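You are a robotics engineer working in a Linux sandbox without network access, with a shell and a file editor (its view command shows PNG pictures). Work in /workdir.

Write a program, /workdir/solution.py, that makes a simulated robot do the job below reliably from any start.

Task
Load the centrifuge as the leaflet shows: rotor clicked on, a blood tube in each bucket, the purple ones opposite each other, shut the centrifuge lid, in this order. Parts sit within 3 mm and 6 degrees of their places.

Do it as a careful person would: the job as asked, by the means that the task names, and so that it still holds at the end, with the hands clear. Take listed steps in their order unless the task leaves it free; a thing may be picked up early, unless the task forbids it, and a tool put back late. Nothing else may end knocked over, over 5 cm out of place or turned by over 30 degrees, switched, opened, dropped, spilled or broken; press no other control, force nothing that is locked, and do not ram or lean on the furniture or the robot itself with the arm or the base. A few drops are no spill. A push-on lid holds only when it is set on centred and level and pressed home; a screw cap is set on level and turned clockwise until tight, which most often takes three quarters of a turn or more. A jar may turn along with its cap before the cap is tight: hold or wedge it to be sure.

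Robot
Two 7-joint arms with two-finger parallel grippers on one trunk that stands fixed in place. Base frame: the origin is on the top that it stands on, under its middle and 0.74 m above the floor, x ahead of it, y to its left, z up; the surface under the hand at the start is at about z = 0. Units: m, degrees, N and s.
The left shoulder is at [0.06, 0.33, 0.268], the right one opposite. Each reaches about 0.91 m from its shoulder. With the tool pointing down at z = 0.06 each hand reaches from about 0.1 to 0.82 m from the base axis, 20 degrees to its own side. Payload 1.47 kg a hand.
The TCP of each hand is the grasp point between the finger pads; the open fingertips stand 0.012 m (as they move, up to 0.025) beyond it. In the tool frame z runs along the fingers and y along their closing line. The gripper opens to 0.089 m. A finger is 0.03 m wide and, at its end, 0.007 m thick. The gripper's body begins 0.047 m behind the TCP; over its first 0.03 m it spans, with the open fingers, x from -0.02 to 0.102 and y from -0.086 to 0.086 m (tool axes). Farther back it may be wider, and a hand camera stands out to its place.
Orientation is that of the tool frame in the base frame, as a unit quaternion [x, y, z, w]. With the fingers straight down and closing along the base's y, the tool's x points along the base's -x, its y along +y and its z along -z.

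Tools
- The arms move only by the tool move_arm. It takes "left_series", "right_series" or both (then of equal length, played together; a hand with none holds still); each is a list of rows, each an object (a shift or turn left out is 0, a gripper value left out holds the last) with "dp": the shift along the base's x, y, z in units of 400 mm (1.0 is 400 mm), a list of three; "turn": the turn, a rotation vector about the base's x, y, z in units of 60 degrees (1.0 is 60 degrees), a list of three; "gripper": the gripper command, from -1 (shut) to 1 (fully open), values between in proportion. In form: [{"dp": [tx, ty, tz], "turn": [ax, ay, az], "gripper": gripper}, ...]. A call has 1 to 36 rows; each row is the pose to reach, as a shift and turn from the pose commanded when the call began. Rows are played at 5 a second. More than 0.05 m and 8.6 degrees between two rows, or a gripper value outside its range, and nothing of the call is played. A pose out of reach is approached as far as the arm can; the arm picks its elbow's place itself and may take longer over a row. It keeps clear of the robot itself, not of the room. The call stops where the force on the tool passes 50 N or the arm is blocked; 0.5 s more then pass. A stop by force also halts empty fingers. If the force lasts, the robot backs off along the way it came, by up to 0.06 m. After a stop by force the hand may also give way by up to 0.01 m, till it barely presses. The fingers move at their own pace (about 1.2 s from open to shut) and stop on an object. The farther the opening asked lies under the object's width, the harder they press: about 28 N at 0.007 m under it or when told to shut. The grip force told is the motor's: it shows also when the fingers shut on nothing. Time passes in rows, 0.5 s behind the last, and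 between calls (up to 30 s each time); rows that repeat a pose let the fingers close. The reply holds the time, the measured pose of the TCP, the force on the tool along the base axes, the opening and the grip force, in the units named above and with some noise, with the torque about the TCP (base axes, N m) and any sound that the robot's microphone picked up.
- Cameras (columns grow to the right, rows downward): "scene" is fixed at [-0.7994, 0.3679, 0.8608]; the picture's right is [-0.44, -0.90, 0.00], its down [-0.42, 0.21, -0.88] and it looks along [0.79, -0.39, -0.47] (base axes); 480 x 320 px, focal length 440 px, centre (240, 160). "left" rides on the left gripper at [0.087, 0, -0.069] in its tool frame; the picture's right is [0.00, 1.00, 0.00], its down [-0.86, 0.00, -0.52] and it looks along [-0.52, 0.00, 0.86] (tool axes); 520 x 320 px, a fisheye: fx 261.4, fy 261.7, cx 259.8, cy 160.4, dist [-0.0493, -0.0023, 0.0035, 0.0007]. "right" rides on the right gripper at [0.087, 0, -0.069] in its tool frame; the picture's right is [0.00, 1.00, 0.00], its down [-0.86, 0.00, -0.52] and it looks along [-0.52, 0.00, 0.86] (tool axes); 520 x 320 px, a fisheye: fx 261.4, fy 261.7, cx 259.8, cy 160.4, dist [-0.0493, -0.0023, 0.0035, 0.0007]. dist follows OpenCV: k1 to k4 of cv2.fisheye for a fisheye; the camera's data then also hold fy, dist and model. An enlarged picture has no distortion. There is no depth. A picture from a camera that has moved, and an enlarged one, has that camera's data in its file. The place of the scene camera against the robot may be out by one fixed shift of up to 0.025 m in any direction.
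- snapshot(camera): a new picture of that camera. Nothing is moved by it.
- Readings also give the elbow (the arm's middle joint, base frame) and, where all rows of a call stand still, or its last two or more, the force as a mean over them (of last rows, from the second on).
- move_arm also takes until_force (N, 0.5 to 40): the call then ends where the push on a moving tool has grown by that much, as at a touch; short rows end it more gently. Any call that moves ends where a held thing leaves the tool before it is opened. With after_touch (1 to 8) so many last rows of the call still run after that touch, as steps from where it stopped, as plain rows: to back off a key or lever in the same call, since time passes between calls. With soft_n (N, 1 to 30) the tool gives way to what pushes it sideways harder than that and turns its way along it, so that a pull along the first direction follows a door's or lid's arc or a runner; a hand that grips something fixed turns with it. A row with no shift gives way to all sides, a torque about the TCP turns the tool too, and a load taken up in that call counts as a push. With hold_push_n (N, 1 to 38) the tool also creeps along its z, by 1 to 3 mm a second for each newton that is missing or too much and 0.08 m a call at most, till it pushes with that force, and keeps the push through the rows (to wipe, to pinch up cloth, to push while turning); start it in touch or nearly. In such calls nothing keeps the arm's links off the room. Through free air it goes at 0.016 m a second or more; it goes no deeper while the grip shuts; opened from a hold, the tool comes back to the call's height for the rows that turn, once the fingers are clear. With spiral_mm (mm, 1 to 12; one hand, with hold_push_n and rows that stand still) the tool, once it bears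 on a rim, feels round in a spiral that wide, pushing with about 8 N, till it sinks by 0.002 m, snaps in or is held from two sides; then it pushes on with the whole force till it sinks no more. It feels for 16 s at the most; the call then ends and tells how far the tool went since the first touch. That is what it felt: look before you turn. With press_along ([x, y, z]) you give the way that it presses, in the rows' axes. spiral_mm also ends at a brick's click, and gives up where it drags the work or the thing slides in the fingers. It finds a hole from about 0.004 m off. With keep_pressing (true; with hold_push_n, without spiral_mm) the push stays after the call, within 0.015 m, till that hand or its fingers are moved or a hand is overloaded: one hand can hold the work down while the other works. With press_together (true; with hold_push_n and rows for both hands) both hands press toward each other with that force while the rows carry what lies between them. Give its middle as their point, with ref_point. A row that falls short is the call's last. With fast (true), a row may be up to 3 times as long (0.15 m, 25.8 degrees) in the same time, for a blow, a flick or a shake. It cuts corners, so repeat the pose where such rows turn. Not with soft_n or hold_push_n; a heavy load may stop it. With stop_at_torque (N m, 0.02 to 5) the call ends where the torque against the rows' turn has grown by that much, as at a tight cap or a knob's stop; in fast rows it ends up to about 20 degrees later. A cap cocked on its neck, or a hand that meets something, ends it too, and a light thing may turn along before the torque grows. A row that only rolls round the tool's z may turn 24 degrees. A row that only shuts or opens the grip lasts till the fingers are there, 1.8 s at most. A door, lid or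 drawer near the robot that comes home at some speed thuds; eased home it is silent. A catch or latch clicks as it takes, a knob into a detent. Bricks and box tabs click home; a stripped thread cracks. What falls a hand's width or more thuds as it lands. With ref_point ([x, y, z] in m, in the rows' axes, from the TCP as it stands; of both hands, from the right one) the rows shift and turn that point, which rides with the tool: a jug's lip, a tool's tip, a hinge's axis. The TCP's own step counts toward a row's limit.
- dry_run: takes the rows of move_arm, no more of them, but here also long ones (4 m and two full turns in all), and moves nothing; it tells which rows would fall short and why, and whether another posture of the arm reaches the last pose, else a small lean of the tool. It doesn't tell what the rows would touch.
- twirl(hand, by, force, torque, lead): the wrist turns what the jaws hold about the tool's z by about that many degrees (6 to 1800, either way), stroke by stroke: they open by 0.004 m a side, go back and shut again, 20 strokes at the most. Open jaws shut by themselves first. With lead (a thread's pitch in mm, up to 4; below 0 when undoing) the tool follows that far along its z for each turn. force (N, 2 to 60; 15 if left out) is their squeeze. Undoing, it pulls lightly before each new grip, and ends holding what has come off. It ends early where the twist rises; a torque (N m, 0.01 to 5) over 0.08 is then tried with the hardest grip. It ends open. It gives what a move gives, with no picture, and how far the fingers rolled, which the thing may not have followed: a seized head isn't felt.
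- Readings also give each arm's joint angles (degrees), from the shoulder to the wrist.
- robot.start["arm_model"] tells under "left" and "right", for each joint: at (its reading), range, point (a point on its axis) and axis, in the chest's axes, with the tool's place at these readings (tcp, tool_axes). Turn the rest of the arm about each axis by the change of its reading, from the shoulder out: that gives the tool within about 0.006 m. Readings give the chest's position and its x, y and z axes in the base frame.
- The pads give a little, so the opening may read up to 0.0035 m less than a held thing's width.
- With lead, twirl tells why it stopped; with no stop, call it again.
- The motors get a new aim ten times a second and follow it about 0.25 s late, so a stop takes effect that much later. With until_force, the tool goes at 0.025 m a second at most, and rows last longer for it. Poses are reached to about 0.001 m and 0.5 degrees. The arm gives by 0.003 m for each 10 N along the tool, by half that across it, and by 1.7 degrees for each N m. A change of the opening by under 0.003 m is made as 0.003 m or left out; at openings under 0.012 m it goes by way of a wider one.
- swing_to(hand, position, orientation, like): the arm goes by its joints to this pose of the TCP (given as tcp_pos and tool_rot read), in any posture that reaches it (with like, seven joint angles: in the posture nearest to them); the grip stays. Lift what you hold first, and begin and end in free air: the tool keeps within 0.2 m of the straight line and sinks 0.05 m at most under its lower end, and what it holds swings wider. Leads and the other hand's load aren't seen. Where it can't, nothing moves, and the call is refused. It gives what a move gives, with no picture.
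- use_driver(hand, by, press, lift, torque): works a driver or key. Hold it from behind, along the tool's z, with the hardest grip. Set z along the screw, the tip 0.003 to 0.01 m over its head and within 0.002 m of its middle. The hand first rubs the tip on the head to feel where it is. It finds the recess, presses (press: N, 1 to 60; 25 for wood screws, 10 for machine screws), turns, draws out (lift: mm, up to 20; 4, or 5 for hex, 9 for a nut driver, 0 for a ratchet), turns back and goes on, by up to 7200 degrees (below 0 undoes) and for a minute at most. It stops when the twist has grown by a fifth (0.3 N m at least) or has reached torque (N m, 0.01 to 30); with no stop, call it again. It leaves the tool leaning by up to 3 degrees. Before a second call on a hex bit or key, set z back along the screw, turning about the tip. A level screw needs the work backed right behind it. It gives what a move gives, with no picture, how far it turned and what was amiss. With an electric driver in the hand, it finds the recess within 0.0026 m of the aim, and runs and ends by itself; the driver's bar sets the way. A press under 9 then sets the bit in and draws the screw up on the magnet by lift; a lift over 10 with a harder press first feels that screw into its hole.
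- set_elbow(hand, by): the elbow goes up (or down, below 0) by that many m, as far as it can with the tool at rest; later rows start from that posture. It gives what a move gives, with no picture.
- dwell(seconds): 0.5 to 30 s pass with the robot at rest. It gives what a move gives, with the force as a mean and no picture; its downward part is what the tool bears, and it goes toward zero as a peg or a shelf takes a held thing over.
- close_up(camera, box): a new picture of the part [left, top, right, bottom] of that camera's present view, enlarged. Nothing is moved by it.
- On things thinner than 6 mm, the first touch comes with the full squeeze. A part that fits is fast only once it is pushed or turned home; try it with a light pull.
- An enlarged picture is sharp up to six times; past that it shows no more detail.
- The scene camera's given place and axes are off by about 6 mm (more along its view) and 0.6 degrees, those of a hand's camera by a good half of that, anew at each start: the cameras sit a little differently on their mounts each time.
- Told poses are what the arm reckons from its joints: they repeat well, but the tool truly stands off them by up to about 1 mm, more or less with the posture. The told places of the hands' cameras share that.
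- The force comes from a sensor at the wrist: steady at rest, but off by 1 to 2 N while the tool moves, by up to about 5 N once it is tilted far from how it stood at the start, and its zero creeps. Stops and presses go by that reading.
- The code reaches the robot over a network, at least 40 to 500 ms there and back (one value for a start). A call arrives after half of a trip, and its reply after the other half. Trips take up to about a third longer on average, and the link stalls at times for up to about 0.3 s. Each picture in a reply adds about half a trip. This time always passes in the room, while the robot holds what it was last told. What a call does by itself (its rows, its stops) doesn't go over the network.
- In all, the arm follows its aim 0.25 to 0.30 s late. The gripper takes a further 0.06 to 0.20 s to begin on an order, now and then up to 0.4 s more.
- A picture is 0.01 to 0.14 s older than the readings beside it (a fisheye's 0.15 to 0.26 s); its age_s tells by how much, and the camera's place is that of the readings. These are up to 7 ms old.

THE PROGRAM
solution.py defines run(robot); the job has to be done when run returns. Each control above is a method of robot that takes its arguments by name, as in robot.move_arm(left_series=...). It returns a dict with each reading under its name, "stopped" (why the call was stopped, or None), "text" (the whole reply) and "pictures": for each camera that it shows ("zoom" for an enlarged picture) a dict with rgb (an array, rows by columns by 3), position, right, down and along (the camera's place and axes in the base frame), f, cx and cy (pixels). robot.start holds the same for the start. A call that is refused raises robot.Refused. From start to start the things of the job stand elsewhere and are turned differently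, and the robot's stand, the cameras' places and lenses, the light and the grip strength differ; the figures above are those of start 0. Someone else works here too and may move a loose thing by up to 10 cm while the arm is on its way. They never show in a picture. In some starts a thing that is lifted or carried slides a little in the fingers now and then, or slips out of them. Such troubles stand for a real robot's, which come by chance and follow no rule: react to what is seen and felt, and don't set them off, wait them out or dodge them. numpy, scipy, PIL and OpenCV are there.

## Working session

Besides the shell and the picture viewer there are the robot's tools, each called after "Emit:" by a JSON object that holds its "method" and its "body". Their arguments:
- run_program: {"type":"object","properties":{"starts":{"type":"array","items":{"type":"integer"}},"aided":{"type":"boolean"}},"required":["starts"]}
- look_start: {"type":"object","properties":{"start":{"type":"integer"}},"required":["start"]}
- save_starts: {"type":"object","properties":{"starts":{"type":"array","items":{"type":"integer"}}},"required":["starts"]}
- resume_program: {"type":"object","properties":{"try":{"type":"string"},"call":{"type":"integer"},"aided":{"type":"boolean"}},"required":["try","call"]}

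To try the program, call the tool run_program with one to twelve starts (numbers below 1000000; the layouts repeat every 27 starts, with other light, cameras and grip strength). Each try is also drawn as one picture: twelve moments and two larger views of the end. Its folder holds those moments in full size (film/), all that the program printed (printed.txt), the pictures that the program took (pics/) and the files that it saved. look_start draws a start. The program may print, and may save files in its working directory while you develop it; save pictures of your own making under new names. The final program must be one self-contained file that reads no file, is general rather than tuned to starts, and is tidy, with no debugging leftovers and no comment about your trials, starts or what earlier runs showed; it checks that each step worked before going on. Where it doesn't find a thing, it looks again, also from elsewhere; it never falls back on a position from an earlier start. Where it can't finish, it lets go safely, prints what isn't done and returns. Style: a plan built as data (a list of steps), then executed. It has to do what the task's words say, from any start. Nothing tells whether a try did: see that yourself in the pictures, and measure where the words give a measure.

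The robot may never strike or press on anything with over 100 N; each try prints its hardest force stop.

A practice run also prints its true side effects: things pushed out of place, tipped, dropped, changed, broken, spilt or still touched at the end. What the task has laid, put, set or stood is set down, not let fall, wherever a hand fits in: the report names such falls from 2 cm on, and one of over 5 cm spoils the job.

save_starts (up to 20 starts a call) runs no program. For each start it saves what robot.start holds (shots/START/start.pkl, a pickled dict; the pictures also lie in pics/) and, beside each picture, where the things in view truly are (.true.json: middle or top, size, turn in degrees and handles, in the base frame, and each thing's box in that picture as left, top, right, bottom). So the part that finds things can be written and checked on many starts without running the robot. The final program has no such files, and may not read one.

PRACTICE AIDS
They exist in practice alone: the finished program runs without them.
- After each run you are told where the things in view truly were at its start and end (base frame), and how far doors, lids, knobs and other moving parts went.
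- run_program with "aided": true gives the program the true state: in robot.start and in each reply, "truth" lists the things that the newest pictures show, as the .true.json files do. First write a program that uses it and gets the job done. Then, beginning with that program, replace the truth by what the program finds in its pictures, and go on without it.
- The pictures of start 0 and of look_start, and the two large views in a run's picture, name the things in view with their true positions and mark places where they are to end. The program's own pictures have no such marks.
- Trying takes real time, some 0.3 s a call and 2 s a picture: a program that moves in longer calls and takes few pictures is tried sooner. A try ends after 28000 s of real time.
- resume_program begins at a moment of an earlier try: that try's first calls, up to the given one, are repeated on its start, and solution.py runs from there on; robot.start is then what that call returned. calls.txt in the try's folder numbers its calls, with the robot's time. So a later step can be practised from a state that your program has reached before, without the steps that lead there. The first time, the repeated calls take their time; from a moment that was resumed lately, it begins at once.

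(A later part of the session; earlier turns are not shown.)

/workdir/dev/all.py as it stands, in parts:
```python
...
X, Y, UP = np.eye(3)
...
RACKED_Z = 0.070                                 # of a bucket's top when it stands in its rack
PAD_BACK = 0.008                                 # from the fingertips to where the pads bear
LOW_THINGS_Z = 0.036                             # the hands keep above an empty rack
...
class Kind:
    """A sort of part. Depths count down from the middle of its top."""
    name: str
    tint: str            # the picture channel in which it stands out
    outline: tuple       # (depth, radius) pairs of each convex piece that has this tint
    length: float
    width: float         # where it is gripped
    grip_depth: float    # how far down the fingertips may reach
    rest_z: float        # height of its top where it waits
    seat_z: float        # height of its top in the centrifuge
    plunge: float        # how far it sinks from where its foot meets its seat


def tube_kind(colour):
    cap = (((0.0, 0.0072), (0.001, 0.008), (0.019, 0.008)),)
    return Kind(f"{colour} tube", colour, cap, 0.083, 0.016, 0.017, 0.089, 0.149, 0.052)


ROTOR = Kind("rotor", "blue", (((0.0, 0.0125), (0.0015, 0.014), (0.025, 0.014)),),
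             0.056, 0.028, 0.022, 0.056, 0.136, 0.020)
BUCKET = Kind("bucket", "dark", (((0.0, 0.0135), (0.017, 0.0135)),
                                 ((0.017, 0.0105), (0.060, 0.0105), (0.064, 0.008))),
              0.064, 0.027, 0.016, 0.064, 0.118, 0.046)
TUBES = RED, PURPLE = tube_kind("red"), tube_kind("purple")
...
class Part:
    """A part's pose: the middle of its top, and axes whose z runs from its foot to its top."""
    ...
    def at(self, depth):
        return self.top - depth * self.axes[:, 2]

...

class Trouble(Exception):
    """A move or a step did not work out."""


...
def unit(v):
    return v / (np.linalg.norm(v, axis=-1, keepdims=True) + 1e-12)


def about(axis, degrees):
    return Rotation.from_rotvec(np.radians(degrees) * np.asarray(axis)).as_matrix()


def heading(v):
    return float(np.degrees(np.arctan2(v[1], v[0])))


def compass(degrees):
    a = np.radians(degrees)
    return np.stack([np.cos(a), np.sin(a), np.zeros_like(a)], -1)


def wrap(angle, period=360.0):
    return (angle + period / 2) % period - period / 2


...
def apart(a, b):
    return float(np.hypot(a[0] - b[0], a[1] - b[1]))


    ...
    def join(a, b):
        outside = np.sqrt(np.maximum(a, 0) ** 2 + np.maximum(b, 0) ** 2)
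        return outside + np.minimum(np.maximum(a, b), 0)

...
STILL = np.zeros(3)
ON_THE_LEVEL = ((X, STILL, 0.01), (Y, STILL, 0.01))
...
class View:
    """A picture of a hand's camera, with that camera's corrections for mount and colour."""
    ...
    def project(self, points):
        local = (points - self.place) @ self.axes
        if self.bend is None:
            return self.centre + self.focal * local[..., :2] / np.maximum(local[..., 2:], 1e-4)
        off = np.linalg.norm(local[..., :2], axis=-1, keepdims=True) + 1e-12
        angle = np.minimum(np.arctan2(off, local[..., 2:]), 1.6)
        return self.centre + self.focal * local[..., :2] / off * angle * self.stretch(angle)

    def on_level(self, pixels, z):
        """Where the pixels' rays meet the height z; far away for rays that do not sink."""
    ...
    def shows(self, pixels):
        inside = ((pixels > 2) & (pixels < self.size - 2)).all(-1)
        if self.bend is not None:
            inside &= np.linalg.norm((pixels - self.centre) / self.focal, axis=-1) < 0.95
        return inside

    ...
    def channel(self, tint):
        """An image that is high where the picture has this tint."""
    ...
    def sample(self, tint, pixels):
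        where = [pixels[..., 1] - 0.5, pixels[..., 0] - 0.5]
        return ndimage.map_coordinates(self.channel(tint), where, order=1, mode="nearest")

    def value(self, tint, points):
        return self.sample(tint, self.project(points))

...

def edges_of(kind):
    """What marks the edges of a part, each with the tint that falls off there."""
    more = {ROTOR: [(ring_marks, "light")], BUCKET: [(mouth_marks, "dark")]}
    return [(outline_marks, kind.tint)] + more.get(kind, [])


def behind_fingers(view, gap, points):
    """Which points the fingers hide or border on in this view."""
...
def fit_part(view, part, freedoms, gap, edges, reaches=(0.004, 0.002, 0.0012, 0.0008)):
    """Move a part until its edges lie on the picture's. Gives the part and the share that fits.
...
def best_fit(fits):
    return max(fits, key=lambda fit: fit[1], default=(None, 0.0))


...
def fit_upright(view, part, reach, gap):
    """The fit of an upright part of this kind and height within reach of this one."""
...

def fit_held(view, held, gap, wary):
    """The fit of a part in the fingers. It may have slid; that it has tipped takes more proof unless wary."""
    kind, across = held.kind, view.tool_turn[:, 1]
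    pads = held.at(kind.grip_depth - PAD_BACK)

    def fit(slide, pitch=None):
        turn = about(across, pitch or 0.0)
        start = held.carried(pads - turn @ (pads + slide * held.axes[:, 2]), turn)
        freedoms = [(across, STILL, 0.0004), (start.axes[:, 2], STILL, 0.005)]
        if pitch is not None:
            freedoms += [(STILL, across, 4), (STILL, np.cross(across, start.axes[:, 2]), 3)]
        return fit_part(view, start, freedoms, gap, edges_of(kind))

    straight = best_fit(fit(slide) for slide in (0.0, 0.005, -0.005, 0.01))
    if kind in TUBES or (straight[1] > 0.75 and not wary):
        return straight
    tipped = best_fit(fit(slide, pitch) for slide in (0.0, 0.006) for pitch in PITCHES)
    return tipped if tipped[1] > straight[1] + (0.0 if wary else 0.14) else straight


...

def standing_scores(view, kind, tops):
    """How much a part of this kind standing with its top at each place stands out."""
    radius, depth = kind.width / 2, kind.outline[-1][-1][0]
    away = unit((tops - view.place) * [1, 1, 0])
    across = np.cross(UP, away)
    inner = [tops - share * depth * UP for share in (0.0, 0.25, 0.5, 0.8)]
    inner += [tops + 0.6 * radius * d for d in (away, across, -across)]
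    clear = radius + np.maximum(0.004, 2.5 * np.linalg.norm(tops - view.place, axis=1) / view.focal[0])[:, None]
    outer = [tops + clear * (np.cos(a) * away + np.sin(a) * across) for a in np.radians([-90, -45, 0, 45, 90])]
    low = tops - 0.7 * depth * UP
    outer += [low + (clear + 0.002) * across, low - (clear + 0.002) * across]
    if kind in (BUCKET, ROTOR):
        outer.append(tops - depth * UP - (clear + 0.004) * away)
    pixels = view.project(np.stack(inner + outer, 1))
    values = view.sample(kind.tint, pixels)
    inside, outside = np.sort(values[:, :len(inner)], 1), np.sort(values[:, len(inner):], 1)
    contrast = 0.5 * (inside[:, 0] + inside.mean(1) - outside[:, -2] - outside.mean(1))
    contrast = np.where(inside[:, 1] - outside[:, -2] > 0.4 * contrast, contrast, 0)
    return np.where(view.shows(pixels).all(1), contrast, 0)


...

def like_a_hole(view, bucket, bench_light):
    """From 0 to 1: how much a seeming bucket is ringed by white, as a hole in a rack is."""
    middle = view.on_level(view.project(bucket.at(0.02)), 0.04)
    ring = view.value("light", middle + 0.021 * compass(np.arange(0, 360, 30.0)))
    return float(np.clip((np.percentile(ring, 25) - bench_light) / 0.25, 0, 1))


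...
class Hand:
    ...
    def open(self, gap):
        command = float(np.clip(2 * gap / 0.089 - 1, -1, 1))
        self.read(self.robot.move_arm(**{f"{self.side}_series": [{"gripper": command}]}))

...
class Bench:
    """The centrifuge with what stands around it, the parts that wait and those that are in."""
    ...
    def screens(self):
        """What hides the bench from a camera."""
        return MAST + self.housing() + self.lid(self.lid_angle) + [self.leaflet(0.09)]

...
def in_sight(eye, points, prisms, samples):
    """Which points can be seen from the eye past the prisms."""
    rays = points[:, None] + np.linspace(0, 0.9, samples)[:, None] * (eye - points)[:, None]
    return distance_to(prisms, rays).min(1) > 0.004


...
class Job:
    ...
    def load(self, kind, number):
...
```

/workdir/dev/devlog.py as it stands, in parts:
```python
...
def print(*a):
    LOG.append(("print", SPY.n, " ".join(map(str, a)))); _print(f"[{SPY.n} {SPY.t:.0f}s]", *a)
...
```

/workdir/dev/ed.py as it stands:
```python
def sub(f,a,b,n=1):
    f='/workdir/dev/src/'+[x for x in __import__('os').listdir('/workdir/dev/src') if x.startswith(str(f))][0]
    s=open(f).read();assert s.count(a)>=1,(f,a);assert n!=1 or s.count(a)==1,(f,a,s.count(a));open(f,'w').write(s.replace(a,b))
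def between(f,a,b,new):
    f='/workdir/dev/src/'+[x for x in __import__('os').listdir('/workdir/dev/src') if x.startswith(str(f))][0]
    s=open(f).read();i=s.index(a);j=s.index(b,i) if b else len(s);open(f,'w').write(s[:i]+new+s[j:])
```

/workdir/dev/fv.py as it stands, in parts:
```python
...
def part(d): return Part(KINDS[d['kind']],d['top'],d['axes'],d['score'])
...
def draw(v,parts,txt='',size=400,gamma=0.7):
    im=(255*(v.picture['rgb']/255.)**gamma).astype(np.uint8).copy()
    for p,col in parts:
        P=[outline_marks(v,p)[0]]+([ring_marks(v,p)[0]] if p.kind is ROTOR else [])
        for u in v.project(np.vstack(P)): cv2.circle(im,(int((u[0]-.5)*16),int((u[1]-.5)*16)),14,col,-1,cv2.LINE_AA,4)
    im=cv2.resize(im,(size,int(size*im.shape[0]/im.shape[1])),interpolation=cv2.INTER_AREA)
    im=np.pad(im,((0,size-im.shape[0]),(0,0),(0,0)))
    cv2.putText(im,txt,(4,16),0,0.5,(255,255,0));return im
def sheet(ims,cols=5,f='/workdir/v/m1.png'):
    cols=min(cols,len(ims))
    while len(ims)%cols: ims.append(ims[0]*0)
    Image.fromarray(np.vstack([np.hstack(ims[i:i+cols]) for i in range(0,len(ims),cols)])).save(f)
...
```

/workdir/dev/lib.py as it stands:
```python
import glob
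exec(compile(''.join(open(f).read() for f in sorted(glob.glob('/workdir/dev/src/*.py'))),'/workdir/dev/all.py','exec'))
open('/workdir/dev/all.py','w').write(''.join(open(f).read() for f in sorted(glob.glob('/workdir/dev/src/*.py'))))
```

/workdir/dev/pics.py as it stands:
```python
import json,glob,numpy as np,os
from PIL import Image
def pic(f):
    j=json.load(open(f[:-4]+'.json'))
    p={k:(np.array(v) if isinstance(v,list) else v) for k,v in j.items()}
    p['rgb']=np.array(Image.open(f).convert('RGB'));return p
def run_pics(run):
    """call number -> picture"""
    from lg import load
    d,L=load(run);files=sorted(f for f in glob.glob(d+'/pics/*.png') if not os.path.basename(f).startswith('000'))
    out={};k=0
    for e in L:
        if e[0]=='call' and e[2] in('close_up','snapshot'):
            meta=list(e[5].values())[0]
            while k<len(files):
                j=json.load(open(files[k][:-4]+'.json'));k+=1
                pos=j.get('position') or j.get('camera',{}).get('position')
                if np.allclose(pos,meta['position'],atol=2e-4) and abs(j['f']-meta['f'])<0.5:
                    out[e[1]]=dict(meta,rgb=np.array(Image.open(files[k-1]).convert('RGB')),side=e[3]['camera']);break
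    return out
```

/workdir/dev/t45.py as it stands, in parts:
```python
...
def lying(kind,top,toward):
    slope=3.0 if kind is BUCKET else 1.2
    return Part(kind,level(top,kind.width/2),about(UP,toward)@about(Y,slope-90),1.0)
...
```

View /workdir/v/m1.png

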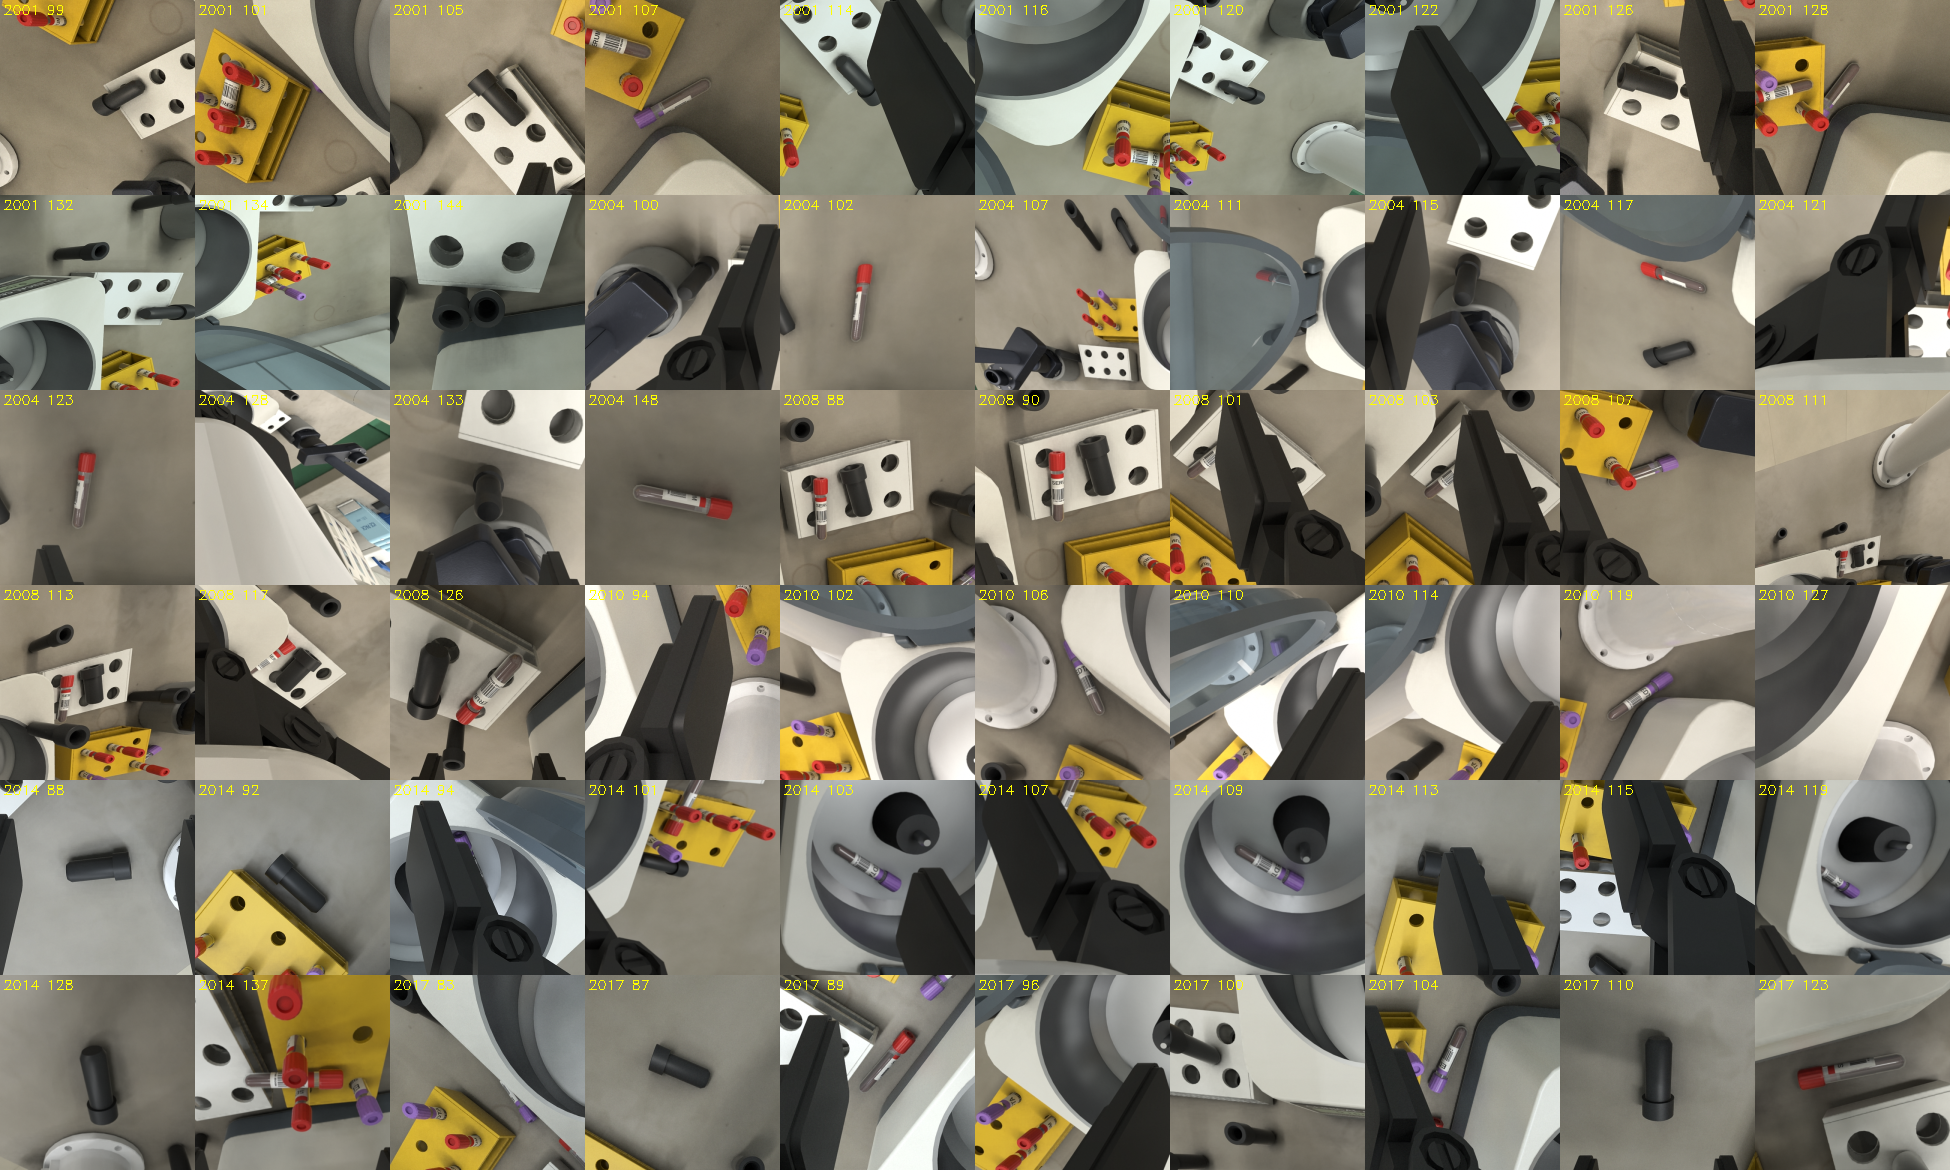

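```bash
cd /workdir/dev; python3 - <<'EOF'
from ed import *
sub(1,'''PAD_BACK = 0.008 ''','''SUPPORTS = (0.0, 0.04, 0.046, 0.119)             # what a fallen part may rest on: bench, racks, centrifuge
PAD_BACK = 0.008 ''')
sub(1,'''    width: float         # where it is gripped
''','''    width: float         # of its head, where it is gripped
    girth: float         # its width below the head
''')
sub(1,"0.083, 0.016, 0.017,","0.083, 0.016, 0.013, 0.017,")
sub(1,"0.056, 0.028, 0.022,","0.056, 0.028, 0.028, 0.022,")
sub(1,"0.064, 0.027, 0.016,","0.064, 0.027, 0.021, 0.016,")
sub(1,'''class Trouble(Exception):''','''def lying(kind, depth, point, toward):
    """A part that lies with its foot toward this heading and its axis at this depth in the point."""
    axes = about(UP, toward) @ about(Y, 500 * (kind.width - kind.girth) - 90)
    return Part(kind, point + depth * axes[:, 2], axes)


class Trouble(Exception):''')
sub(3,'''def edges_of(kind):''','''def glass_marks(view, tube):
    """The two long edges of a tube's glass."""
    axis = np.linspace(tube.at(0.022), tube.at(0.075), 24)
    out = np.vstack([side * unit(np.cross(axis - view.place, tube.axes[:, 2])) for side in (-1, 1)])
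    points = np.tile(axis, (2, 1)) + tube.kind.girth / 2 * out
    return points, unit(view.project(points + 1e-3 * out) - view.project(points))


def edges_of(kind):''')
between(3,'def standing_scores','def like_a_hole','''def contrast(view, tint, inner, outer):
    """How far the tint at the inner points stands above that at the outer ones, place by place."""
    pixels = view.project(np.stack(inner + outer, 1))
    values = view.sample(tint, pixels)
    inside, outside = np.sort(values[:, :len(inner)], 1), np.sort(values[:, len(inner):], 1)
    above = 0.5 * (inside[:, 0] + inside.mean(1) - outside[:, -2] - outside.mean(1))
    return np.where((inside[:, 1] - outside[:, -2] > 0.4 * above) & view.shows(pixels).all(1), above, 0)


def blur_margin(view, points):
    return np.maximum(0.004, 2.5 * np.linalg.norm(points - view.place, axis=1) / view.focal[0])[:, None]


def standing_scores(view, kind, tops):
    """How much a part of this kind standing with its top at each place stands out."""
    radius, depth = kind.width / 2, kind.tinted_length
    away = unit((tops - view.place) * [1, 1, 0])
    across, clear = np.cross(UP, away), radius + blur_margin(view, tops)
    inner = [tops - share * depth * UP for share in (0.0, 0.25, 0.5, 0.8)]
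    inner += [tops + 0.6 * radius * d for d in (away, across, -across)]
    outer = [tops + clear * (np.cos(a) * away + np.sin(a) * across) for a in np.radians([-90, -45, 0, 45, 90])]
    low = tops - 0.7 * depth * UP
    outer += [low + (clear + 0.002) * across, low - (clear + 0.002) * across]
    if kind in (BUCKET, ROTOR):
        outer.append(tops - depth * UP - (clear + 0.004) * away)
    return contrast(view, kind.tint, inner, outer)


def lying_scores(view, kind, middles, toward):
    """How much a part lying this way stands out, with the middle of its tinted length at each place."""
    radius, half = kind.width / 2, kind.tinted_length / 2
    along, rays, clear = compass(toward), unit(middles - view.place), blur_margin(view, middles)
    across = unit(np.cross(rays, along))
    end = half + clear + radius * np.tan(np.arcsin(np.abs(rays @ along)))[:, None]
    inner, outer = ([middles + s * half * along + side * aside * across for s in (-0.7, 0, 0.7) for side in (-1, 1)]
                    for aside in (0.5 * radius, radius + clear))
    scores = contrast(view, kind.tint, inner, outer + [middles - end * along, middles + end * along])
    if kind is BUCKET:
        return scores
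    glass = middles + np.linspace(0.014, 0.068, 12)[:, None, None] * along
    inside = np.array([view.value("light", glass + aside * across) for aside in (-0.004, 0, 0.004)])
    left, right = (view.value("light", glass + side * (0.0065 + clear) * across) for side in (-1, 1))
    unlike = np.maximum(inside - np.maximum(left, right), np.minimum(left, right) - inside).max(0)
    return np.minimum(scores, 0.6) * (0.5 + 4 * np.clip(unlike, 0, 0.25).mean(0))


def tinted_places(view, kind, z, spacing):
    """Places at this height that the picture shows in the tint of this kind."""
    image = view.channel(kind.tint)
    floor = np.median(image) + 0.25 if kind is BUCKET else 0.2
    pixels = np.argwhere(image > floor)[:, ::-1] + 0.5
    places = view.on_level(pixels[view.shows(pixels)], z)
    places = places[np.linalg.norm(places - view.place, axis=1) < 0.8]
    return places[np.unique(np.round(places[:, :2] / spacing), axis=0, return_index=True)[1]]


def peaks(places, scores, spacing):
    """The numbers of the places that score well and better than those around them, best first."""
    found, scores = [], scores.copy()
    while len(found) < 20 and len(scores) and scores.max() > 0.3:
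        found.append(scores.argmax())
        scores[np.linalg.norm(places - places[found[-1]], axis=1) < spacing] = 0
    return found


def spot_standing(view, kind, top_z):
    """The parts of this kind that seem to stand with their tops at this height, best first."""
    tops = tinted_places(view, kind, top_z, 0.0015)
    scores, doubts = standing_scores(view, kind, tops), 0.006 + 0.02 * np.linalg.norm(tops - view.place, axis=1)
    return [Part(kind, tops[i], np.eye(3), scores[i], doubts[i]) for i in peaks(tops, scores, 1.1 * kind.width)]


def spot_lying(view, kind, support):
    """The parts of this kind that seem to lie on a support of this height, best first."""
    middles = tinted_places(view, kind, support + (kind.width + kind.girth) / 4, kind.width / 7)
    headings = np.arange(0.0, 180.0, 10) if kind is BUCKET else np.arange(0.0, 360.0, 5)
    scores = np.array([lying_scores(view, kind, middles, toward) for toward in headings])
    return [replace(lying(kind, kind.tinted_length / 2, middles[i], headings[scores[:, i].argmax()]), score=scores[:, i].max())
            for i in peaks(middles, scores.max(0), 1.5 * kind.width)]


''')
sub(1,'''    plunge: float        # how far it sinks from where its foot meets its seat
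''','''    plunge: float        # how far it sinks from where its foot meets its seat

    @property
    def tinted_length(self):
        return self.outline[-1][-1][0]
''')
EOF
cat > t47.py <<'EOF'
from fv import *
import pickle,time
D=pickle.load(open('/tmp/stray.pkl','rb'))
def true_lying(o): return [t for t in o['truth'] if 80<t['tilt']<100]
def visible(o,v,t):
    B=Bench(o['spindle'],o['degrees']);c=np.array(t['centre']);a=compass(np.float64(t['yaw']))
    P=c+np.outer([-.035,0,.035],a)
    return v.shows(v.project(P)).all() and in_sight(v.place,P+0.008*UP,B.screens(),70).all() and not behind_fingers(v,o['gap'],P).any()
if __name__=='__main__':
  for o in D:
    v=View(o['picture'],o['fix'],o['white'])
    if v.bend is not None: continue
    for t in true_lying(o):
        if not visible(o,v,t): continue
        c=np.array(t['centre']);out=[];t0=time.time()
        for kind in ([BUCKET] if t['name']=='bucket' else TUBES):
            for p in spot_lying(v,kind,c[2]-(0.012 if kind is BUCKET else 0.007))[:3]:
                out.append(f"{kind.name[:3]} {p.score:.2f} d{apart(p.at(kind.length/2),c)*1000:.0f} a{wrap(heading(-p.axes[:,2])-t['yaw']):.0f}")
        print(o['run'],o['n'],t['name'][:3],c[2],f'{np.linalg.norm(c-v.place):.2f}','|'.join(out),f'{time.time()-t0:.1f}s')
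EOF
python3 t47.py
```

```text
25:2001 99 buc 0.052 0.39 buc 1.01 d2 a91 0.1s
25:2001 101 blo 0.053 0.42 red 0.80 d91 a26|red 0.77 d63 a-164|red 0.60 d42 a-169 0.3s
25:2001 102 blo 0.053 0.42 red 0.80 d7 a96|red 0.71 d69 a-149|red 0.65 d63 a-144|pur 0.90 d37 a-169|pur 0.36 d18 a-179 0.3s
25:2001 105 buc 0.052 0.40 buc 0.86 d30 a91|buc 0.34 d44 a91|buc 0.33 d12 a101 0.1s
25:2001 107 blo 0.007 0.43 red 0.75 d39 a103|pur 0.88 d4 a88 0.2s
25:2001 108 blo 0.007 0.43 red 0.84 d95 a48|red 0.80 d40 a103|red 0.71 d84 a78|pur 0.85 d2 a93|pur 0.73 d105 a-47 0.3s
25:2001 108 blo 0.053 0.37 red 0.79 d0 a-94|red 0.69 d50 a-34|red 0.68 d6 a-49|pur 0.82 d81 a-44|pur 0.70 d11 a-134 0.2s
25:2001 116 blo 0.053 0.52 red 0.80 d54 a-159 0.2s
25:2001 117 blo 0.053 0.52 red 0.84 d5 a96|red 0.74 d68 a-154|red 0.61 d65 a-154|pur 0.90 d38 a-164|pur 0.64 d8 a-154 0.3s
25:2001 120 buc 0.052 0.60 buc 0.98 d3 a91|buc 0.70 d42 a91|buc 0.43 d149 a61 0.1s
25:2001 121 buc 0.052 0.60 buc 0.79 d5 a81|buc 0.77 d42 a91|buc 0.70 d198 a101 0.1s
25:2001 122 blo 0.053 0.59 red 0.90 d26 a71|red 0.74 d11 a36 0.1s
25:2001 123 blo 0.053 0.59 red 0.90 d35 a36|red 0.85 d78 a-134|red 0.75 d11 a36|pur 0.90 d38 a-144|pur 0.43 d18 a-139 0.3s
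25:2001 126 buc 0.052 0.46 buc 0.89 d10 a101|buc 0.36 d48 a91 0.1s
25:2001 128 blo 0.007 0.50 red 0.78 d38 a158|red 0.74 d95 a153|pur 0.85 d109 a163 0.3s
25:2001 128 blo 0.053 0.42 red 0.87 d85 a-89|red 0.72 d28 a26|pur 0.74 d43 a36 0.2s
25:2001 129 blo 0.007 0.50 red 0.87 d78 a48|red 0.85 d21 a128|red 0.79 d101 a173|pur 0.73 d90 a-67 0.3s
25:2001 129 blo 0.053 0.42 red 0.86 d4 a-79|red 0.86 d47 a1|red 0.76 d35 a36|pur 0.75 d26 a-109 0.3s
25:2001 132 buc 0.052 0.69 buc 1.12 d194 a91|buc 0.79 d11 a91|buc 0.58 d104 a111 0.1s
25:2001 133 blo 0.053 0.70 red 0.85 d30 a41|red 0.38 d18 a-109 0.2s
25:2001 134 blo 0.053 0.70 red 0.90 d82 a-144|red 0.90 d24 a-139|red 0.83 d29 a41|pur 0.90 d58 a-149|pur 0.90 d26 a-154 0.4s
25:2001 137 buc 0.052 0.19 buc 0.94 d22 a91 0.1s
25:2001 151 blo 0.053 0.19 red 0.87 d7 a-74|red 0.81 d23 a6|red 0.80 d38 a26|pur 0.82 d21 a171 0.3s
25:2004 101 buc 0.012 0.42 buc 0.73 d6 a-91 0.0s
25:2004 102 blo 0.007 0.44 red 0.87 d8 a76 0.1s
25:2004 107 buc 0.012 0.61 buc 0.98 d104 a-81|buc 0.80 d2 a-91|buc 0.58 d334 a-121 0.2s
25:2004 116 buc 0.012 0.49 buc 0.94 d90 a-91|buc 0.72 d3 a-91 0.0s
25:2004 117 buc 0.012 0.49 buc 0.75 d3 a-91 0.1s
25:2004 122 buc 0.012 0.36 buc 0.57 d2 a-91 0.0s
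25:2004 123 blo 0.007 0.39 red 0.85 d8 a76 0.1s
25:2004 140 buc 0.012 0.21 buc 0.78 d6 a-91 0.0s
25:2004 140 blo 0.007 0.29 red 0.90 d5 a86 0.1s
25:2004 148 blo 0.007 0.22 red 0.90 d8 a76 0.1s
25:2008 88 buc 0.05 0.44 buc 1.06 d6 a-98|buc 0.42 d48 a-98|buc 0.41 d112 a172 0.1s
25:2008 88 blo 0.047 0.43 red 0.87 d6 a-100 0.2s
25:2008 89 blo 0.007 0.64 red 0.84 d29 a18|red 0.80 d44 a-172|red 0.76 d40 a13|pur 0.80 d6 a93 0.3s
25:2008 90 buc 0.05 0.44 buc 1.05 d6 a-98|buc 0.38 d48 a-98|buc 0.37 d93 a172 0.1s
25:2008 90 blo 0.047 0.43 red 0.85 d3 a-95|red 0.69 d104 a135|red 0.67 d132 a135 0.2s
25:2008 96 blo 0.007 0.41 red 0.63 d59 a98|pur 0.87 d6 a88 0.2s
25:2008 102 blo 0.007 0.67 red 0.86 d71 a28|red 0.81 d37 a-177|red 0.78 d98 a-162|pur 0.77 d6 a93 0.3s
25:2008 106 buc 0.05 0.39 buc 1.00 d6 a-88|buc 0.34 d52 a-88 0.1s
25:2008 106 blo 0.047 0.38 red 0.84 d6 a-100 0.1s
25:2008 107 blo 0.007 0.54 red 0.69 d122 a-7|red 0.66 d37 a28|red 0.59 d57 a13|pur 0.88 d11 a83 0.2s
25:2008 108 buc 0.05 0.39 buc 1.04 d4 a-98|buc 0.33 d52 a-88 0.1s
25:2008 108 blo 0.047 0.38 red 0.83 d6 a-100 0.1s
25:2008 111 buc 0.05 0.47 buc 1.15 d9 a-98|buc 0.90 d117 a-178|buc 0.57 d123 a-18 0.1s
25:2008 112 blo 0.007 0.67 red 0.90 d46 a33|red 0.87 d95 a33|red 0.86 d53 a28|pur 0.86 d92 a23|pur 0.82 d26 a48|pur 0.74 d115 a28 0.5s
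25:2008 113 buc 0.05 0.47 buc 1.11 d5 a-98|buc 0.94 d118 a-178|buc 0.59 d101 a-18 0.1s
25:2008 113 blo 0.007 0.67 red 0.90 d253 a133|red 0.87 d102 a33|red 0.87 d53 a33|pur 0.81 d25 a53 0.5s
25:2008 116 buc 0.05 0.51 buc 1.10 d9 a-98|buc 0.41 d126 a-18 0.1s
25:2008 116 blo 0.007 0.71 red 0.79 d245 a148 0.1s
25:2008 117 buc 0.05 0.51 buc 1.09 d9 a-98|buc 0.39 d126 a-18|buc 0.34 d113 a-168 0.1s
25:2008 121 buc 0.05 0.21 buc 1.07 d6 a-88 0.1s
25:2008 121 blo 0.047 0.21 red 0.86 d2 a-95|red 0.30 d5 a85 0.1s
25:2008 126 blo 0.047 0.19 red 0.85 d4 a-90 0.1s
25:2010 93 buc 0.058 0.38 buc 0.60 d8 a97 0.1s
25:2010 101 buc 0.058 0.56 buc 1.12 d140 a7|buc 1.03 d141 a-33|buc 0.61 d81 a-3 0.1s
25:2010 109 buc 0.058 0.67 buc 0.66 d116 a-53|buc 0.37 d37 a-33|buc 0.30 d4 a37 0.1s
25:2010 113 buc 0.058 0.61 buc 0.55 d77 a117|buc 0.37 d78 a7|buc 0.35 d138 a-53 0.2s
25:2010 118 buc 0.058 0.37 buc 0.72 d10 a87 0.1s
25:2010 122 buc 0.058 0.18 buc 0.94 d113 a67|buc 0.69 d1 a97|buc 0.41 d47 a-3 0.1s
25:2014 87 buc 0.012 0.44 buc 0.92 d16 a73|buc 0.33 d84 a63 0.1s
25:2014 88 buc 0.012 0.40 buc 0.63 d5 a91 0.1s
25:2014 89 buc 0.012 0.44 buc 0.94 d11 a73|buc 0.39 d108 a-7|buc 0.39 d126 a83 0.1s
25:2014 89 blo 0.053 0.35 red 0.85 d82 a-168|red 0.85 d4 a-73|red 0.82 d66 a12|pur 0.86 d81 a-173 0.3s
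25:2014 92 buc 0.012 0.41 buc 0.53 d17 a83|buc 0.51 d67 a83 0.0s
25:2014 95 blo 0.053 0.40 red 0.89 d23 a-138|red 0.89 d1 a-78|red 0.84 d15 a2|pur 0.74 d29 a-73 0.2s
25:2014 101 buc 0.012 0.62 buc 0.95 d5 a73|buc 0.40 d79 a3|buc 0.38 d169 a63 0.1s
25:2014 101 blo 0.053 0.54 red 0.90 d97 a-168|red 0.89 d85 a12|red 0.87 d45 a-168|pur 0.77 d42 a-43|pur 0.42 d80 a162 0.3s
25:2014 102 buc 0.012 0.57 buc 0.91 d11 a81|buc 0.37 d255 a161 0.1s
25:2014 104 buc 0.012 0.62 buc 0.94 d4 a73|buc 0.44 d128 a83|buc 0.40 d79 a3 0.1s
25:2014 104 blo 0.053 0.54 red 0.90 d96 a-168|red 0.89 d84 a12|red 0.87 d45 a-168|pur 0.78 d42 a-43|pur 0.38 d80 a162 0.3s
25:2014 107 buc 0.012 0.61 buc 0.34 d64 a83 0.0s
25:2014 107 blo 0.053 0.51 red 0.80 d37 a-13|red 0.80 d89 a-13|red 0.69 d14 a-13 0.2s
25:2014 108 buc 0.012 0.49 buc 0.75 d12 a91 0.1s
25:2014 110 buc 0.012 0.61 buc 0.36 d119 a83|buc 0.34 d144 a73|buc 0.32 d64 a83 0.2s
25:2014 110 blo 0.053 0.51 red 0.81 d37 a-13|red 0.80 d90 a-13|red 0.65 d65 a12 0.2s
25:2014 122 buc 0.012 0.22 buc 0.45 d61 a83 0.1s
25:2014 128 buc 0.012 0.22 buc 0.54 d4 a91 0.0s
25:2014 137 blo 0.053 0.19 red 0.88 d35 a-158|red 0.84 d48 a-158|red 0.83 d2 a-73|pur 0.77 d49 a-133|pur 0.69 d75 a-148 0.4s
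25:2017 82 buc 0.012 0.50 buc 0.66 d8 a79|buc 0.53 d105 a-21|buc 0.44 d149 a-11 0.1s
25:2017 87 buc 0.012 0.41 buc 0.77 d6 a89 0.0s
25:2017 103 buc 0.012 0.43 buc 0.72 d9 a89 0.0s
25:2017 110 buc 0.012 0.23 buc 0.78 d3 a89 0.0s
25:2020 91 buc 0.012 0.44 buc 0.81 d2 a-86|buc 0.55 d45 a-86 0.0s
25:2020 98 blo 0.007 0.36 red 0.71 d5 a92 0.1s
25:2020 113 buc 0.012 0.51 buc 1.08 d61 a-36|buc 0.93 d2 a-86|buc 0.64 d110 a14 0.1s
25:2020 114 buc 0.012 0.42 buc 0.47 d70 a51|buc 0.36 d38 a-39 0.1s
25:2020 115 blo 0.007 0.48 red 0.88 d5 a92 0.1s
25:2020 119 buc 0.012 0.45 buc 0.53 d7 a-86|buc 0.43 d60 a-136 0.0s
25:2020 123 buc 0.012 0.42 buc 0.52 d76 a41|buc 0.31 d114 a51 0.1s
25:2020 124 blo 0.007 0.51 red 0.86 d3 a87 0.1s
25:2020 128 buc 0.012 0.24 buc 0.76 d2 a-86 0.1s
25:2020 140 blo 0.007 0.22 red 0.89 d5 a87 0.1s
25:2024 101 buc 0.012 0.51 buc 0.60 d1 a-106 0.0s
25:2024 102 blo 0.053 0.38 red 0.84 d5 a-91|red 0.68 d26 a-11|red 0.58 d45 a-41|pur 0.78 d19 a-96 0.2s
25:2024 112 blo 0.053 0.37 red 0.78 d2 a-81|red 0.69 d31 a-11|red 0.38 d49 a-31|pur 0.87 d23 a-86 0.2s
25:2024 115 buc 0.012 0.68  0.1s
25:2024 116 blo 0.053 0.49 red 0.90 d59 a44|pur 0.87 d116 a-21 0.3s
25:2024 117 buc 0.012 0.68 buc 0.68 d306 a-76|buc 0.49 d296 a-76|buc 0.34 d252 a-66 0.1s
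25:2024 117 blo 0.053 0.49 red 0.87 d69 a-111|red 0.84 d106 a-111|red 0.81 d78 a74|pur 0.90 d55 a-126|pur 0.44 d35 a-121 0.4s
25:2024 120 blo 0.053 0.39  0.1s
25:2024 121 blo 0.053 0.39 red 0.78 d5 a-86|red 0.73 d37 a-21|red 0.66 d62 a-6|pur 0.80 d14 a-86 0.2s
25:2024 133 buc 0.012 0.24 buc 0.54 d1 a-96 0.1s
25:2024 143 blo 0.053 0.20 red 0.84 d2 a-86|pur 0.82 d34 a-81 0.2s
```

```bash
cd /workdir/dev; python3 - <<'EOF'
from ed import *
sub(3,'''    unlike = np.maximum(inside - np.maximum(left, right), np.minimum(left, right) - inside).max(0)
    return np.minimum(scores, 0.6) * (0.5 + 4 * np.clip(unlike, 0, 0.25).mean(0))
''','''    unlike = np.maximum(inside - np.maximum(left, right), np.minimum(left, right) - inside)
    return np.tanh(2 * scores) * (0.3 + np.tanh(5 * np.maximum(unlike, 0)).mean((0, 1)))
''')
sub(3,'''def fit_held(view''','''def fit_lying(view, part, gap):
    """The fit of a lying part near this one. A bucket is tried with its foot at either end."""
    kind, middle = part.kind, part.at(part.kind.length / 2)
    turned = lying(kind, kind.length / 2, middle, heading(part.axes[:, 2]))
    edges = [(outline_marks, kind.tint)] + [(glass_marks, "light")] * (kind in TUBES)
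    return best_fit(fit_part(view, start, [*ON_THE_LEVEL, (STILL, UP, 15)], gap, edges, (0.006, 0.003, 0.0015, 0.0008))
                    for start in ([part] if kind in TUBES else [part, turned]))


def fit_fallen(view, guess, gap):
    """The fit of a part in the same line of sight as the guess, however it lies or stands."""
    kind, fits = guess.kind, []
    middle = kind.tinted_length / 2
    sight = unit(guess.at(middle) - view.place)

    def in_line(parts):
        return [p for p in parts if np.linalg.norm(np.cross(p.at(middle) - view.place, sight)) < kind.width][:2]

    for support in SUPPORTS:
        fits += [fit_lying(view, part, gap) for part in in_line(spot_lying(view, kind, support))]
    for top_z in [kind.rest_z + support for support in SUPPORTS[:1 if kind in TUBES else None]]:
        upright = [fit_upright(view, part, 0.015, gap) for part in in_line(spot_standing(view, kind, top_z))]
        fits += [fit_part(view, part, ON_THE_LEVEL, gap, edges_of(kind), (0.0012, 0.0008)) for part, share in upright if share > 0.5]
    return best_fit(fits)


def fit_held(view''')
EOF
cat > t48.py <<'EOF'
from t47 import *
import sys
ims=[]
for o in D:
    v=View(o['picture'],o['fix'],o['white'])
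    if v.bend is not None: continue
    for t in [t for t in o['now'] if 80<t.get('tilt',0)<100]:
        if not visible(o,v,t): continue
        c=np.array(t['centre']);t0=time.time()
        if t['name']=='bucket': g=lying(BUCKET,0.032,c,t['yaw']+90)
        else: g=max((lying(k,0.0415,c,t['yaw']+s) for k in TUBES for s in(90,-90)),key=lambda p:v.value(p.kind.tint,p.at(0.01)[None])[0])
        p,s=fit_fallen(v,g,o['gap'])
        good=p is not None and not p.upright and np.linalg.norm(p.at(p.kind.length/2)-c)<0.005
        txt=f"{o['run'][3:]} {o['n']} {s:.2f} "+('' if p is None else f"{'up' if p.upright else 'ly'} {np.round((p.at(p.kind.length/2)-c)*1000).astype(int)} a{wrap(heading(-p.axes[:,2])-t['yaw']):.0f}")
        print('ok ' if good else 'BAD',txt,g.kind.name[:3],c[2],f'{np.linalg.norm(c-v.place):.2f} {time.time()-t0:.1f}s')
        if not good: ims.append(draw(v,[(p,(0,255,0))] if p else [],txt,size=270))
sheet(ims[:28],7)
EOF
python3 t48.py
```

```text
ok  2001 99 0.79 ly [ 1 -1  0] a-90 buc 0.052 0.39 0.5s
BAD 2001 101 0.87 up [ 15 -39  -5] a116 red 0.053 0.42 1.0s
BAD 2001 102 0.87 up [ 16 -38  -6] a116 red 0.053 0.42 0.9s
BAD 2001 105 0.49 ly [2 0 6] a-90 buc 0.052 0.40 0.6s
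ok  2001 107 0.91 ly [-1 -2 -1] a88 pur 0.007 0.43 0.4s
BAD 2001 108 0.47 ly [-5  8 39] a88 pur 0.007 0.43 0.4s
ok  2001 108 0.86 ly [ 0  0 -1] a-89 red 0.053 0.37 0.9s
BAD 2001 116 0.96 up [ 16 -39  -5] a116 red 0.053 0.52 0.6s
BAD 2001 117 0.96 up [ 16 -39  -6] a116 red 0.053 0.52 1.1s
ok  2001 120 0.72 ly [ 4 -1  0] a-91 buc 0.052 0.60 0.8s
ok  2001 121 0.62 ly [ 3 -1  0] a-90 buc 0.052 0.60 0.7s
BAD 2001 122 0.96 up [ 17 -39  -6] a116 red 0.053 0.59 0.5s
BAD 2001 123 0.88 up [-24 -12  -6] a116 red 0.053 0.59 1.2s
BAD 2001 126 0.46 ly [33 53 79] a-92 buc 0.052 0.46 1.0s
BAD 2001 128 0.97 up [-46  33  41] a-112 red 0.007 0.50 0.8s
BAD 2001 128 0.00  red 0.053 0.42 0.7s
BAD 2001 129 0.97 up [-46  33  40] a-112 red 0.007 0.50 1.0s
ok  2001 129 0.83 ly [ 0 -1 -1] a-89 red 0.053 0.42 1.0s
BAD 2001 132 0.73 ly [ 5 -3  0] a-91 buc 0.052 0.69 0.8s
BAD 2001 133 0.28 ly [  7  76 -47] a-73 red 0.053 0.70 0.6s
BAD 2001 134 0.79 up [-24 -14  -5] a116 red 0.053 0.70 1.0s
BAD 2001 137 0.52 ly [-13 -11 -40] a-92 buc 0.052 0.19 0.6s
ok  2001 151 0.85 ly [ 0 -1 -1] a-89 red 0.053 0.19 1.1s
ok  2004 101 0.97 ly [0 0 0] a89 buc 0.012 0.42 0.3s
ok  2004 102 0.76 ly [ 0  0 -1] a88 red 0.007 0.44 0.4s
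ok  2004 107 0.85 ly [3 2 0] a90 buc 0.012 0.61 1.1s
ok  2004 116 0.89 ly [ 2 -1  0] a90 buc 0.012 0.49 0.4s
ok  2004 117 0.90 ly [ 2 -1  0] a90 buc 0.012 0.49 0.7s
ok  2004 122 0.66 ly [-2  1  0] a90 buc 0.012 0.36 0.4s
ok  2004 123 0.84 ly [-2  0 -1] a88 red 0.007 0.39 0.3s
ok  2004 140 0.93 ly [-1 -1  0] a90 buc 0.012 0.21 0.3s
ok  2004 140 0.62 ly [-3  0 -1] a82 red 0.007 0.29 0.3s
ok  2004 148 0.44 ly [-4  3 -1] a82 red 0.007 0.22 0.3s
BAD 2008 88 0.42 ly [-22   6 -38] a-86 buc 0.05 0.44 0.6s
BAD 2008 88 0.40 ly [ 9 -5  5] a-103 red 0.047 0.43 0.6s
BAD 2008 89 0.56 ly [-3 -5 -1] a88 pur 0.007 0.64 0.4s
BAD 2008 90 0.34 ly [ 47 -35  81] a-87 buc 0.05 0.44 0.6s
BAD 2008 90 0.37 ly [ 35 -23  78] a-92 red 0.047 0.43 0.7s
BAD 2008 96 0.48 ly [25  4 39] a92 pur 0.007 0.41 0.3s
BAD 2008 102 0.48 ly [ 39 -38  39] a90 pur 0.007 0.67 0.4s
BAD 2008 106 0.36 ly [-15  11 -38] a-84 buc 0.05 0.39 0.5s
ok  2008 106 0.76 ly [ 0 -3 -1] a-91 red 0.047 0.38 0.4s
BAD 2008 107 0.51 ly [-1 -6 -1] a87 pur 0.007 0.54 0.4s
ok  2008 108 0.60 ly [ 1 -4  2] a-88 buc 0.05 0.39 0.5s
ok  2008 108 0.74 ly [ 0 -3 -1] a-91 red 0.047 0.38 0.4s
BAD 2008 111 0.47 ly [ 7 -5  2] a92 buc 0.05 0.47 0.9s
BAD 2008 112 0.35 ly [ 54 -66  45] a29 pur 0.007 0.67 0.6s
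BAD 2008 113 0.40 ly [-35   7 -38] a84 buc 0.05 0.47 0.9s
BAD 2008 113 0.36 ly [ 45 -61  39] a29 pur 0.007 0.67 0.4s
BAD 2008 116 0.41 ly [-40  -1 -38] a-88 buc 0.05 0.51 0.9s
BAD 2008 116 0.00  pur 0.007 0.71 0.1s
BAD 2008 117 0.36 ly [-40   5 -38] a85 buc 0.05 0.51 1.1s
ok  2008 121 0.60 ly [ 0 -2  2] a-89 buc 0.05 0.21 0.7s
BAD 2008 121 0.87 ly [-1 -1  5] a-89 red 0.047 0.21 0.4s
ok  2008 126 0.82 ly [ 1 -3 -1] a-89 red 0.047 0.19 0.5s
ok  2010 93 0.67 ly [-2 -2  0] a-87 buc 0.058 0.38 0.6s
BAD 2010 101 0.44 ly [-23 -34 -46] a100 buc 0.058 0.56 0.8s
BAD 2010 109 0.26 ly [-19 -27 -46] a-50 buc 0.058 0.67 1.1s
BAD 2010 113 0.15 ly [-3 22 -6] a160 buc 0.058 0.61 1.0s
BAD 2010 118 0.51 ly [-5  4 -6] a-88 buc 0.058 0.37 0.6s
ok  2010 122 0.74 ly [1 1 0] a-88 buc 0.058 0.18 0.8s
BAD 2014 87 0.33 ly [ -6 -22  40] a79 buc 0.012 0.44 0.4s
ok  2014 88 0.62 ly [ 0 -2  0] a90 buc 0.012 0.40 0.5s
BAD 2014 89 0.33 ly [ -6 -22  40] a79 buc 0.012 0.44 0.7s
BAD 2014 89 0.44 ly [  0  27 -47] a-79 red 0.053 0.35 1.0s
BAD 2014 92 0.36 ly [-13 -11   0] a-94 buc 0.012 0.41 0.4s
ok  2014 95 0.85 ly [-1 -1 -1] a-79 red 0.053 0.40 0.9s
ok  2014 101 0.56 ly [-2 -3  0] a-100 buc 0.012 0.62 0.8s
BAD 2014 101 0.61 ly [-6  5 -7] a-77 red 0.053 0.54 1.3s
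BAD 2014 102 0.49 ly [ 5 -8  0] a90 buc 0.012 0.57 0.6s
ok  2014 104 0.55 ly [-2 -3  0] a-100 buc 0.012 0.62 0.7s
BAD 2014 104 0.55 ly [-21  42 -47] a-71 red 0.053 0.54 1.2s
BAD 2014 107 0.00  buc 0.012 0.61 0.3s
BAD 2014 107 0.00  red 0.053 0.51 0.6s
BAD 2014 108 0.57 ly [ 21 -26  46] a90 buc 0.012 0.49 0.4s
BAD 2014 110 0.00  buc 0.012 0.61 1.0s
BAD 2014 110 0.00  red 0.053 0.51 0.6s
BAD 2014 122 0.21 ly [-9 21 46] a-93 buc 0.012 0.22 0.4s
ok  2014 128 0.72 ly [ 0 -1  0] a90 buc 0.012 0.22 0.3s
ok  2014 137 0.88 ly [-1 -1 -1] a-81 red 0.053 0.19 1.3s
BAD 2017 82 0.54 ly [-17 -46  46] a-90 buc 0.012 0.50 0.6s
ok  2017 87 0.96 ly [0 1 0] a-92 buc 0.012 0.41 0.3s
BAD 2017 103 0.57 ly [ 2 15 46] a-92 buc 0.012 0.43 0.3s
ok  2017 110 0.82 ly [1 0 0] a-92 buc 0.012 0.23 0.3s
ok  2020 91 0.81 ly [0 0 0] a-87 buc 0.012 0.44 0.4s
ok  2020 98 0.71 ly [ 0 -1 -1] a91 red 0.007 0.36 0.4s
BAD 2020 113 0.62 ly [-8 32 40] a-88 buc 0.012 0.51 0.4s
ok  2020 115 0.61 ly [-1 -1 -1] a89 red 0.007 0.48 0.5s
ok  2020 119 0.65 ly [ 0 -2  0] a-88 buc 0.012 0.45 0.3s
ok  2020 124 0.80 ly [-2 -2 -1] a92 red 0.007 0.51 0.4s
ok  2020 128 0.97 ly [-1 -1  0] a-87 buc 0.012 0.24 0.5s
ok  2020 140 0.84 ly [ 2 -1 -1] a89 red 0.007 0.22 0.4s
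ok  2024 101 0.67 ly [0 1 0] a-100 buc 0.012 0.51 0.3s
BAD 2024 102 0.87 ly [-1  4 -7] a-88 red 0.053 0.38 0.8s
ok  2024 112 0.83 ly [-1  0 -1] a-88 red 0.053 0.37 0.7s
BAD 2024 115 0.00  buc 0.012 0.68 0.5s
BAD 2024 116 0.00  red 0.053 0.49 0.5s
BAD 2024 117 0.00  buc 0.012 0.68 0.5s
BAD 2024 117 0.47 ly [-43 -11 -47] a-88 red 0.053 0.49 1.2s
BAD 2024 120 0.33 ly [ 11  16 -47] a95 red 0.053 0.39 0.3s
ok  2024 121 0.77 ly [ 0  0 -1] a-88 red 0.053 0.39 0.7s
ok  2024 133 0.97 ly [-1  0  0] a-100 buc 0.012 0.24 0.4s
ok  2024 143 0.89 ly [ 0  0 -1] a-88 red 0.053 0.20 0.5s
```

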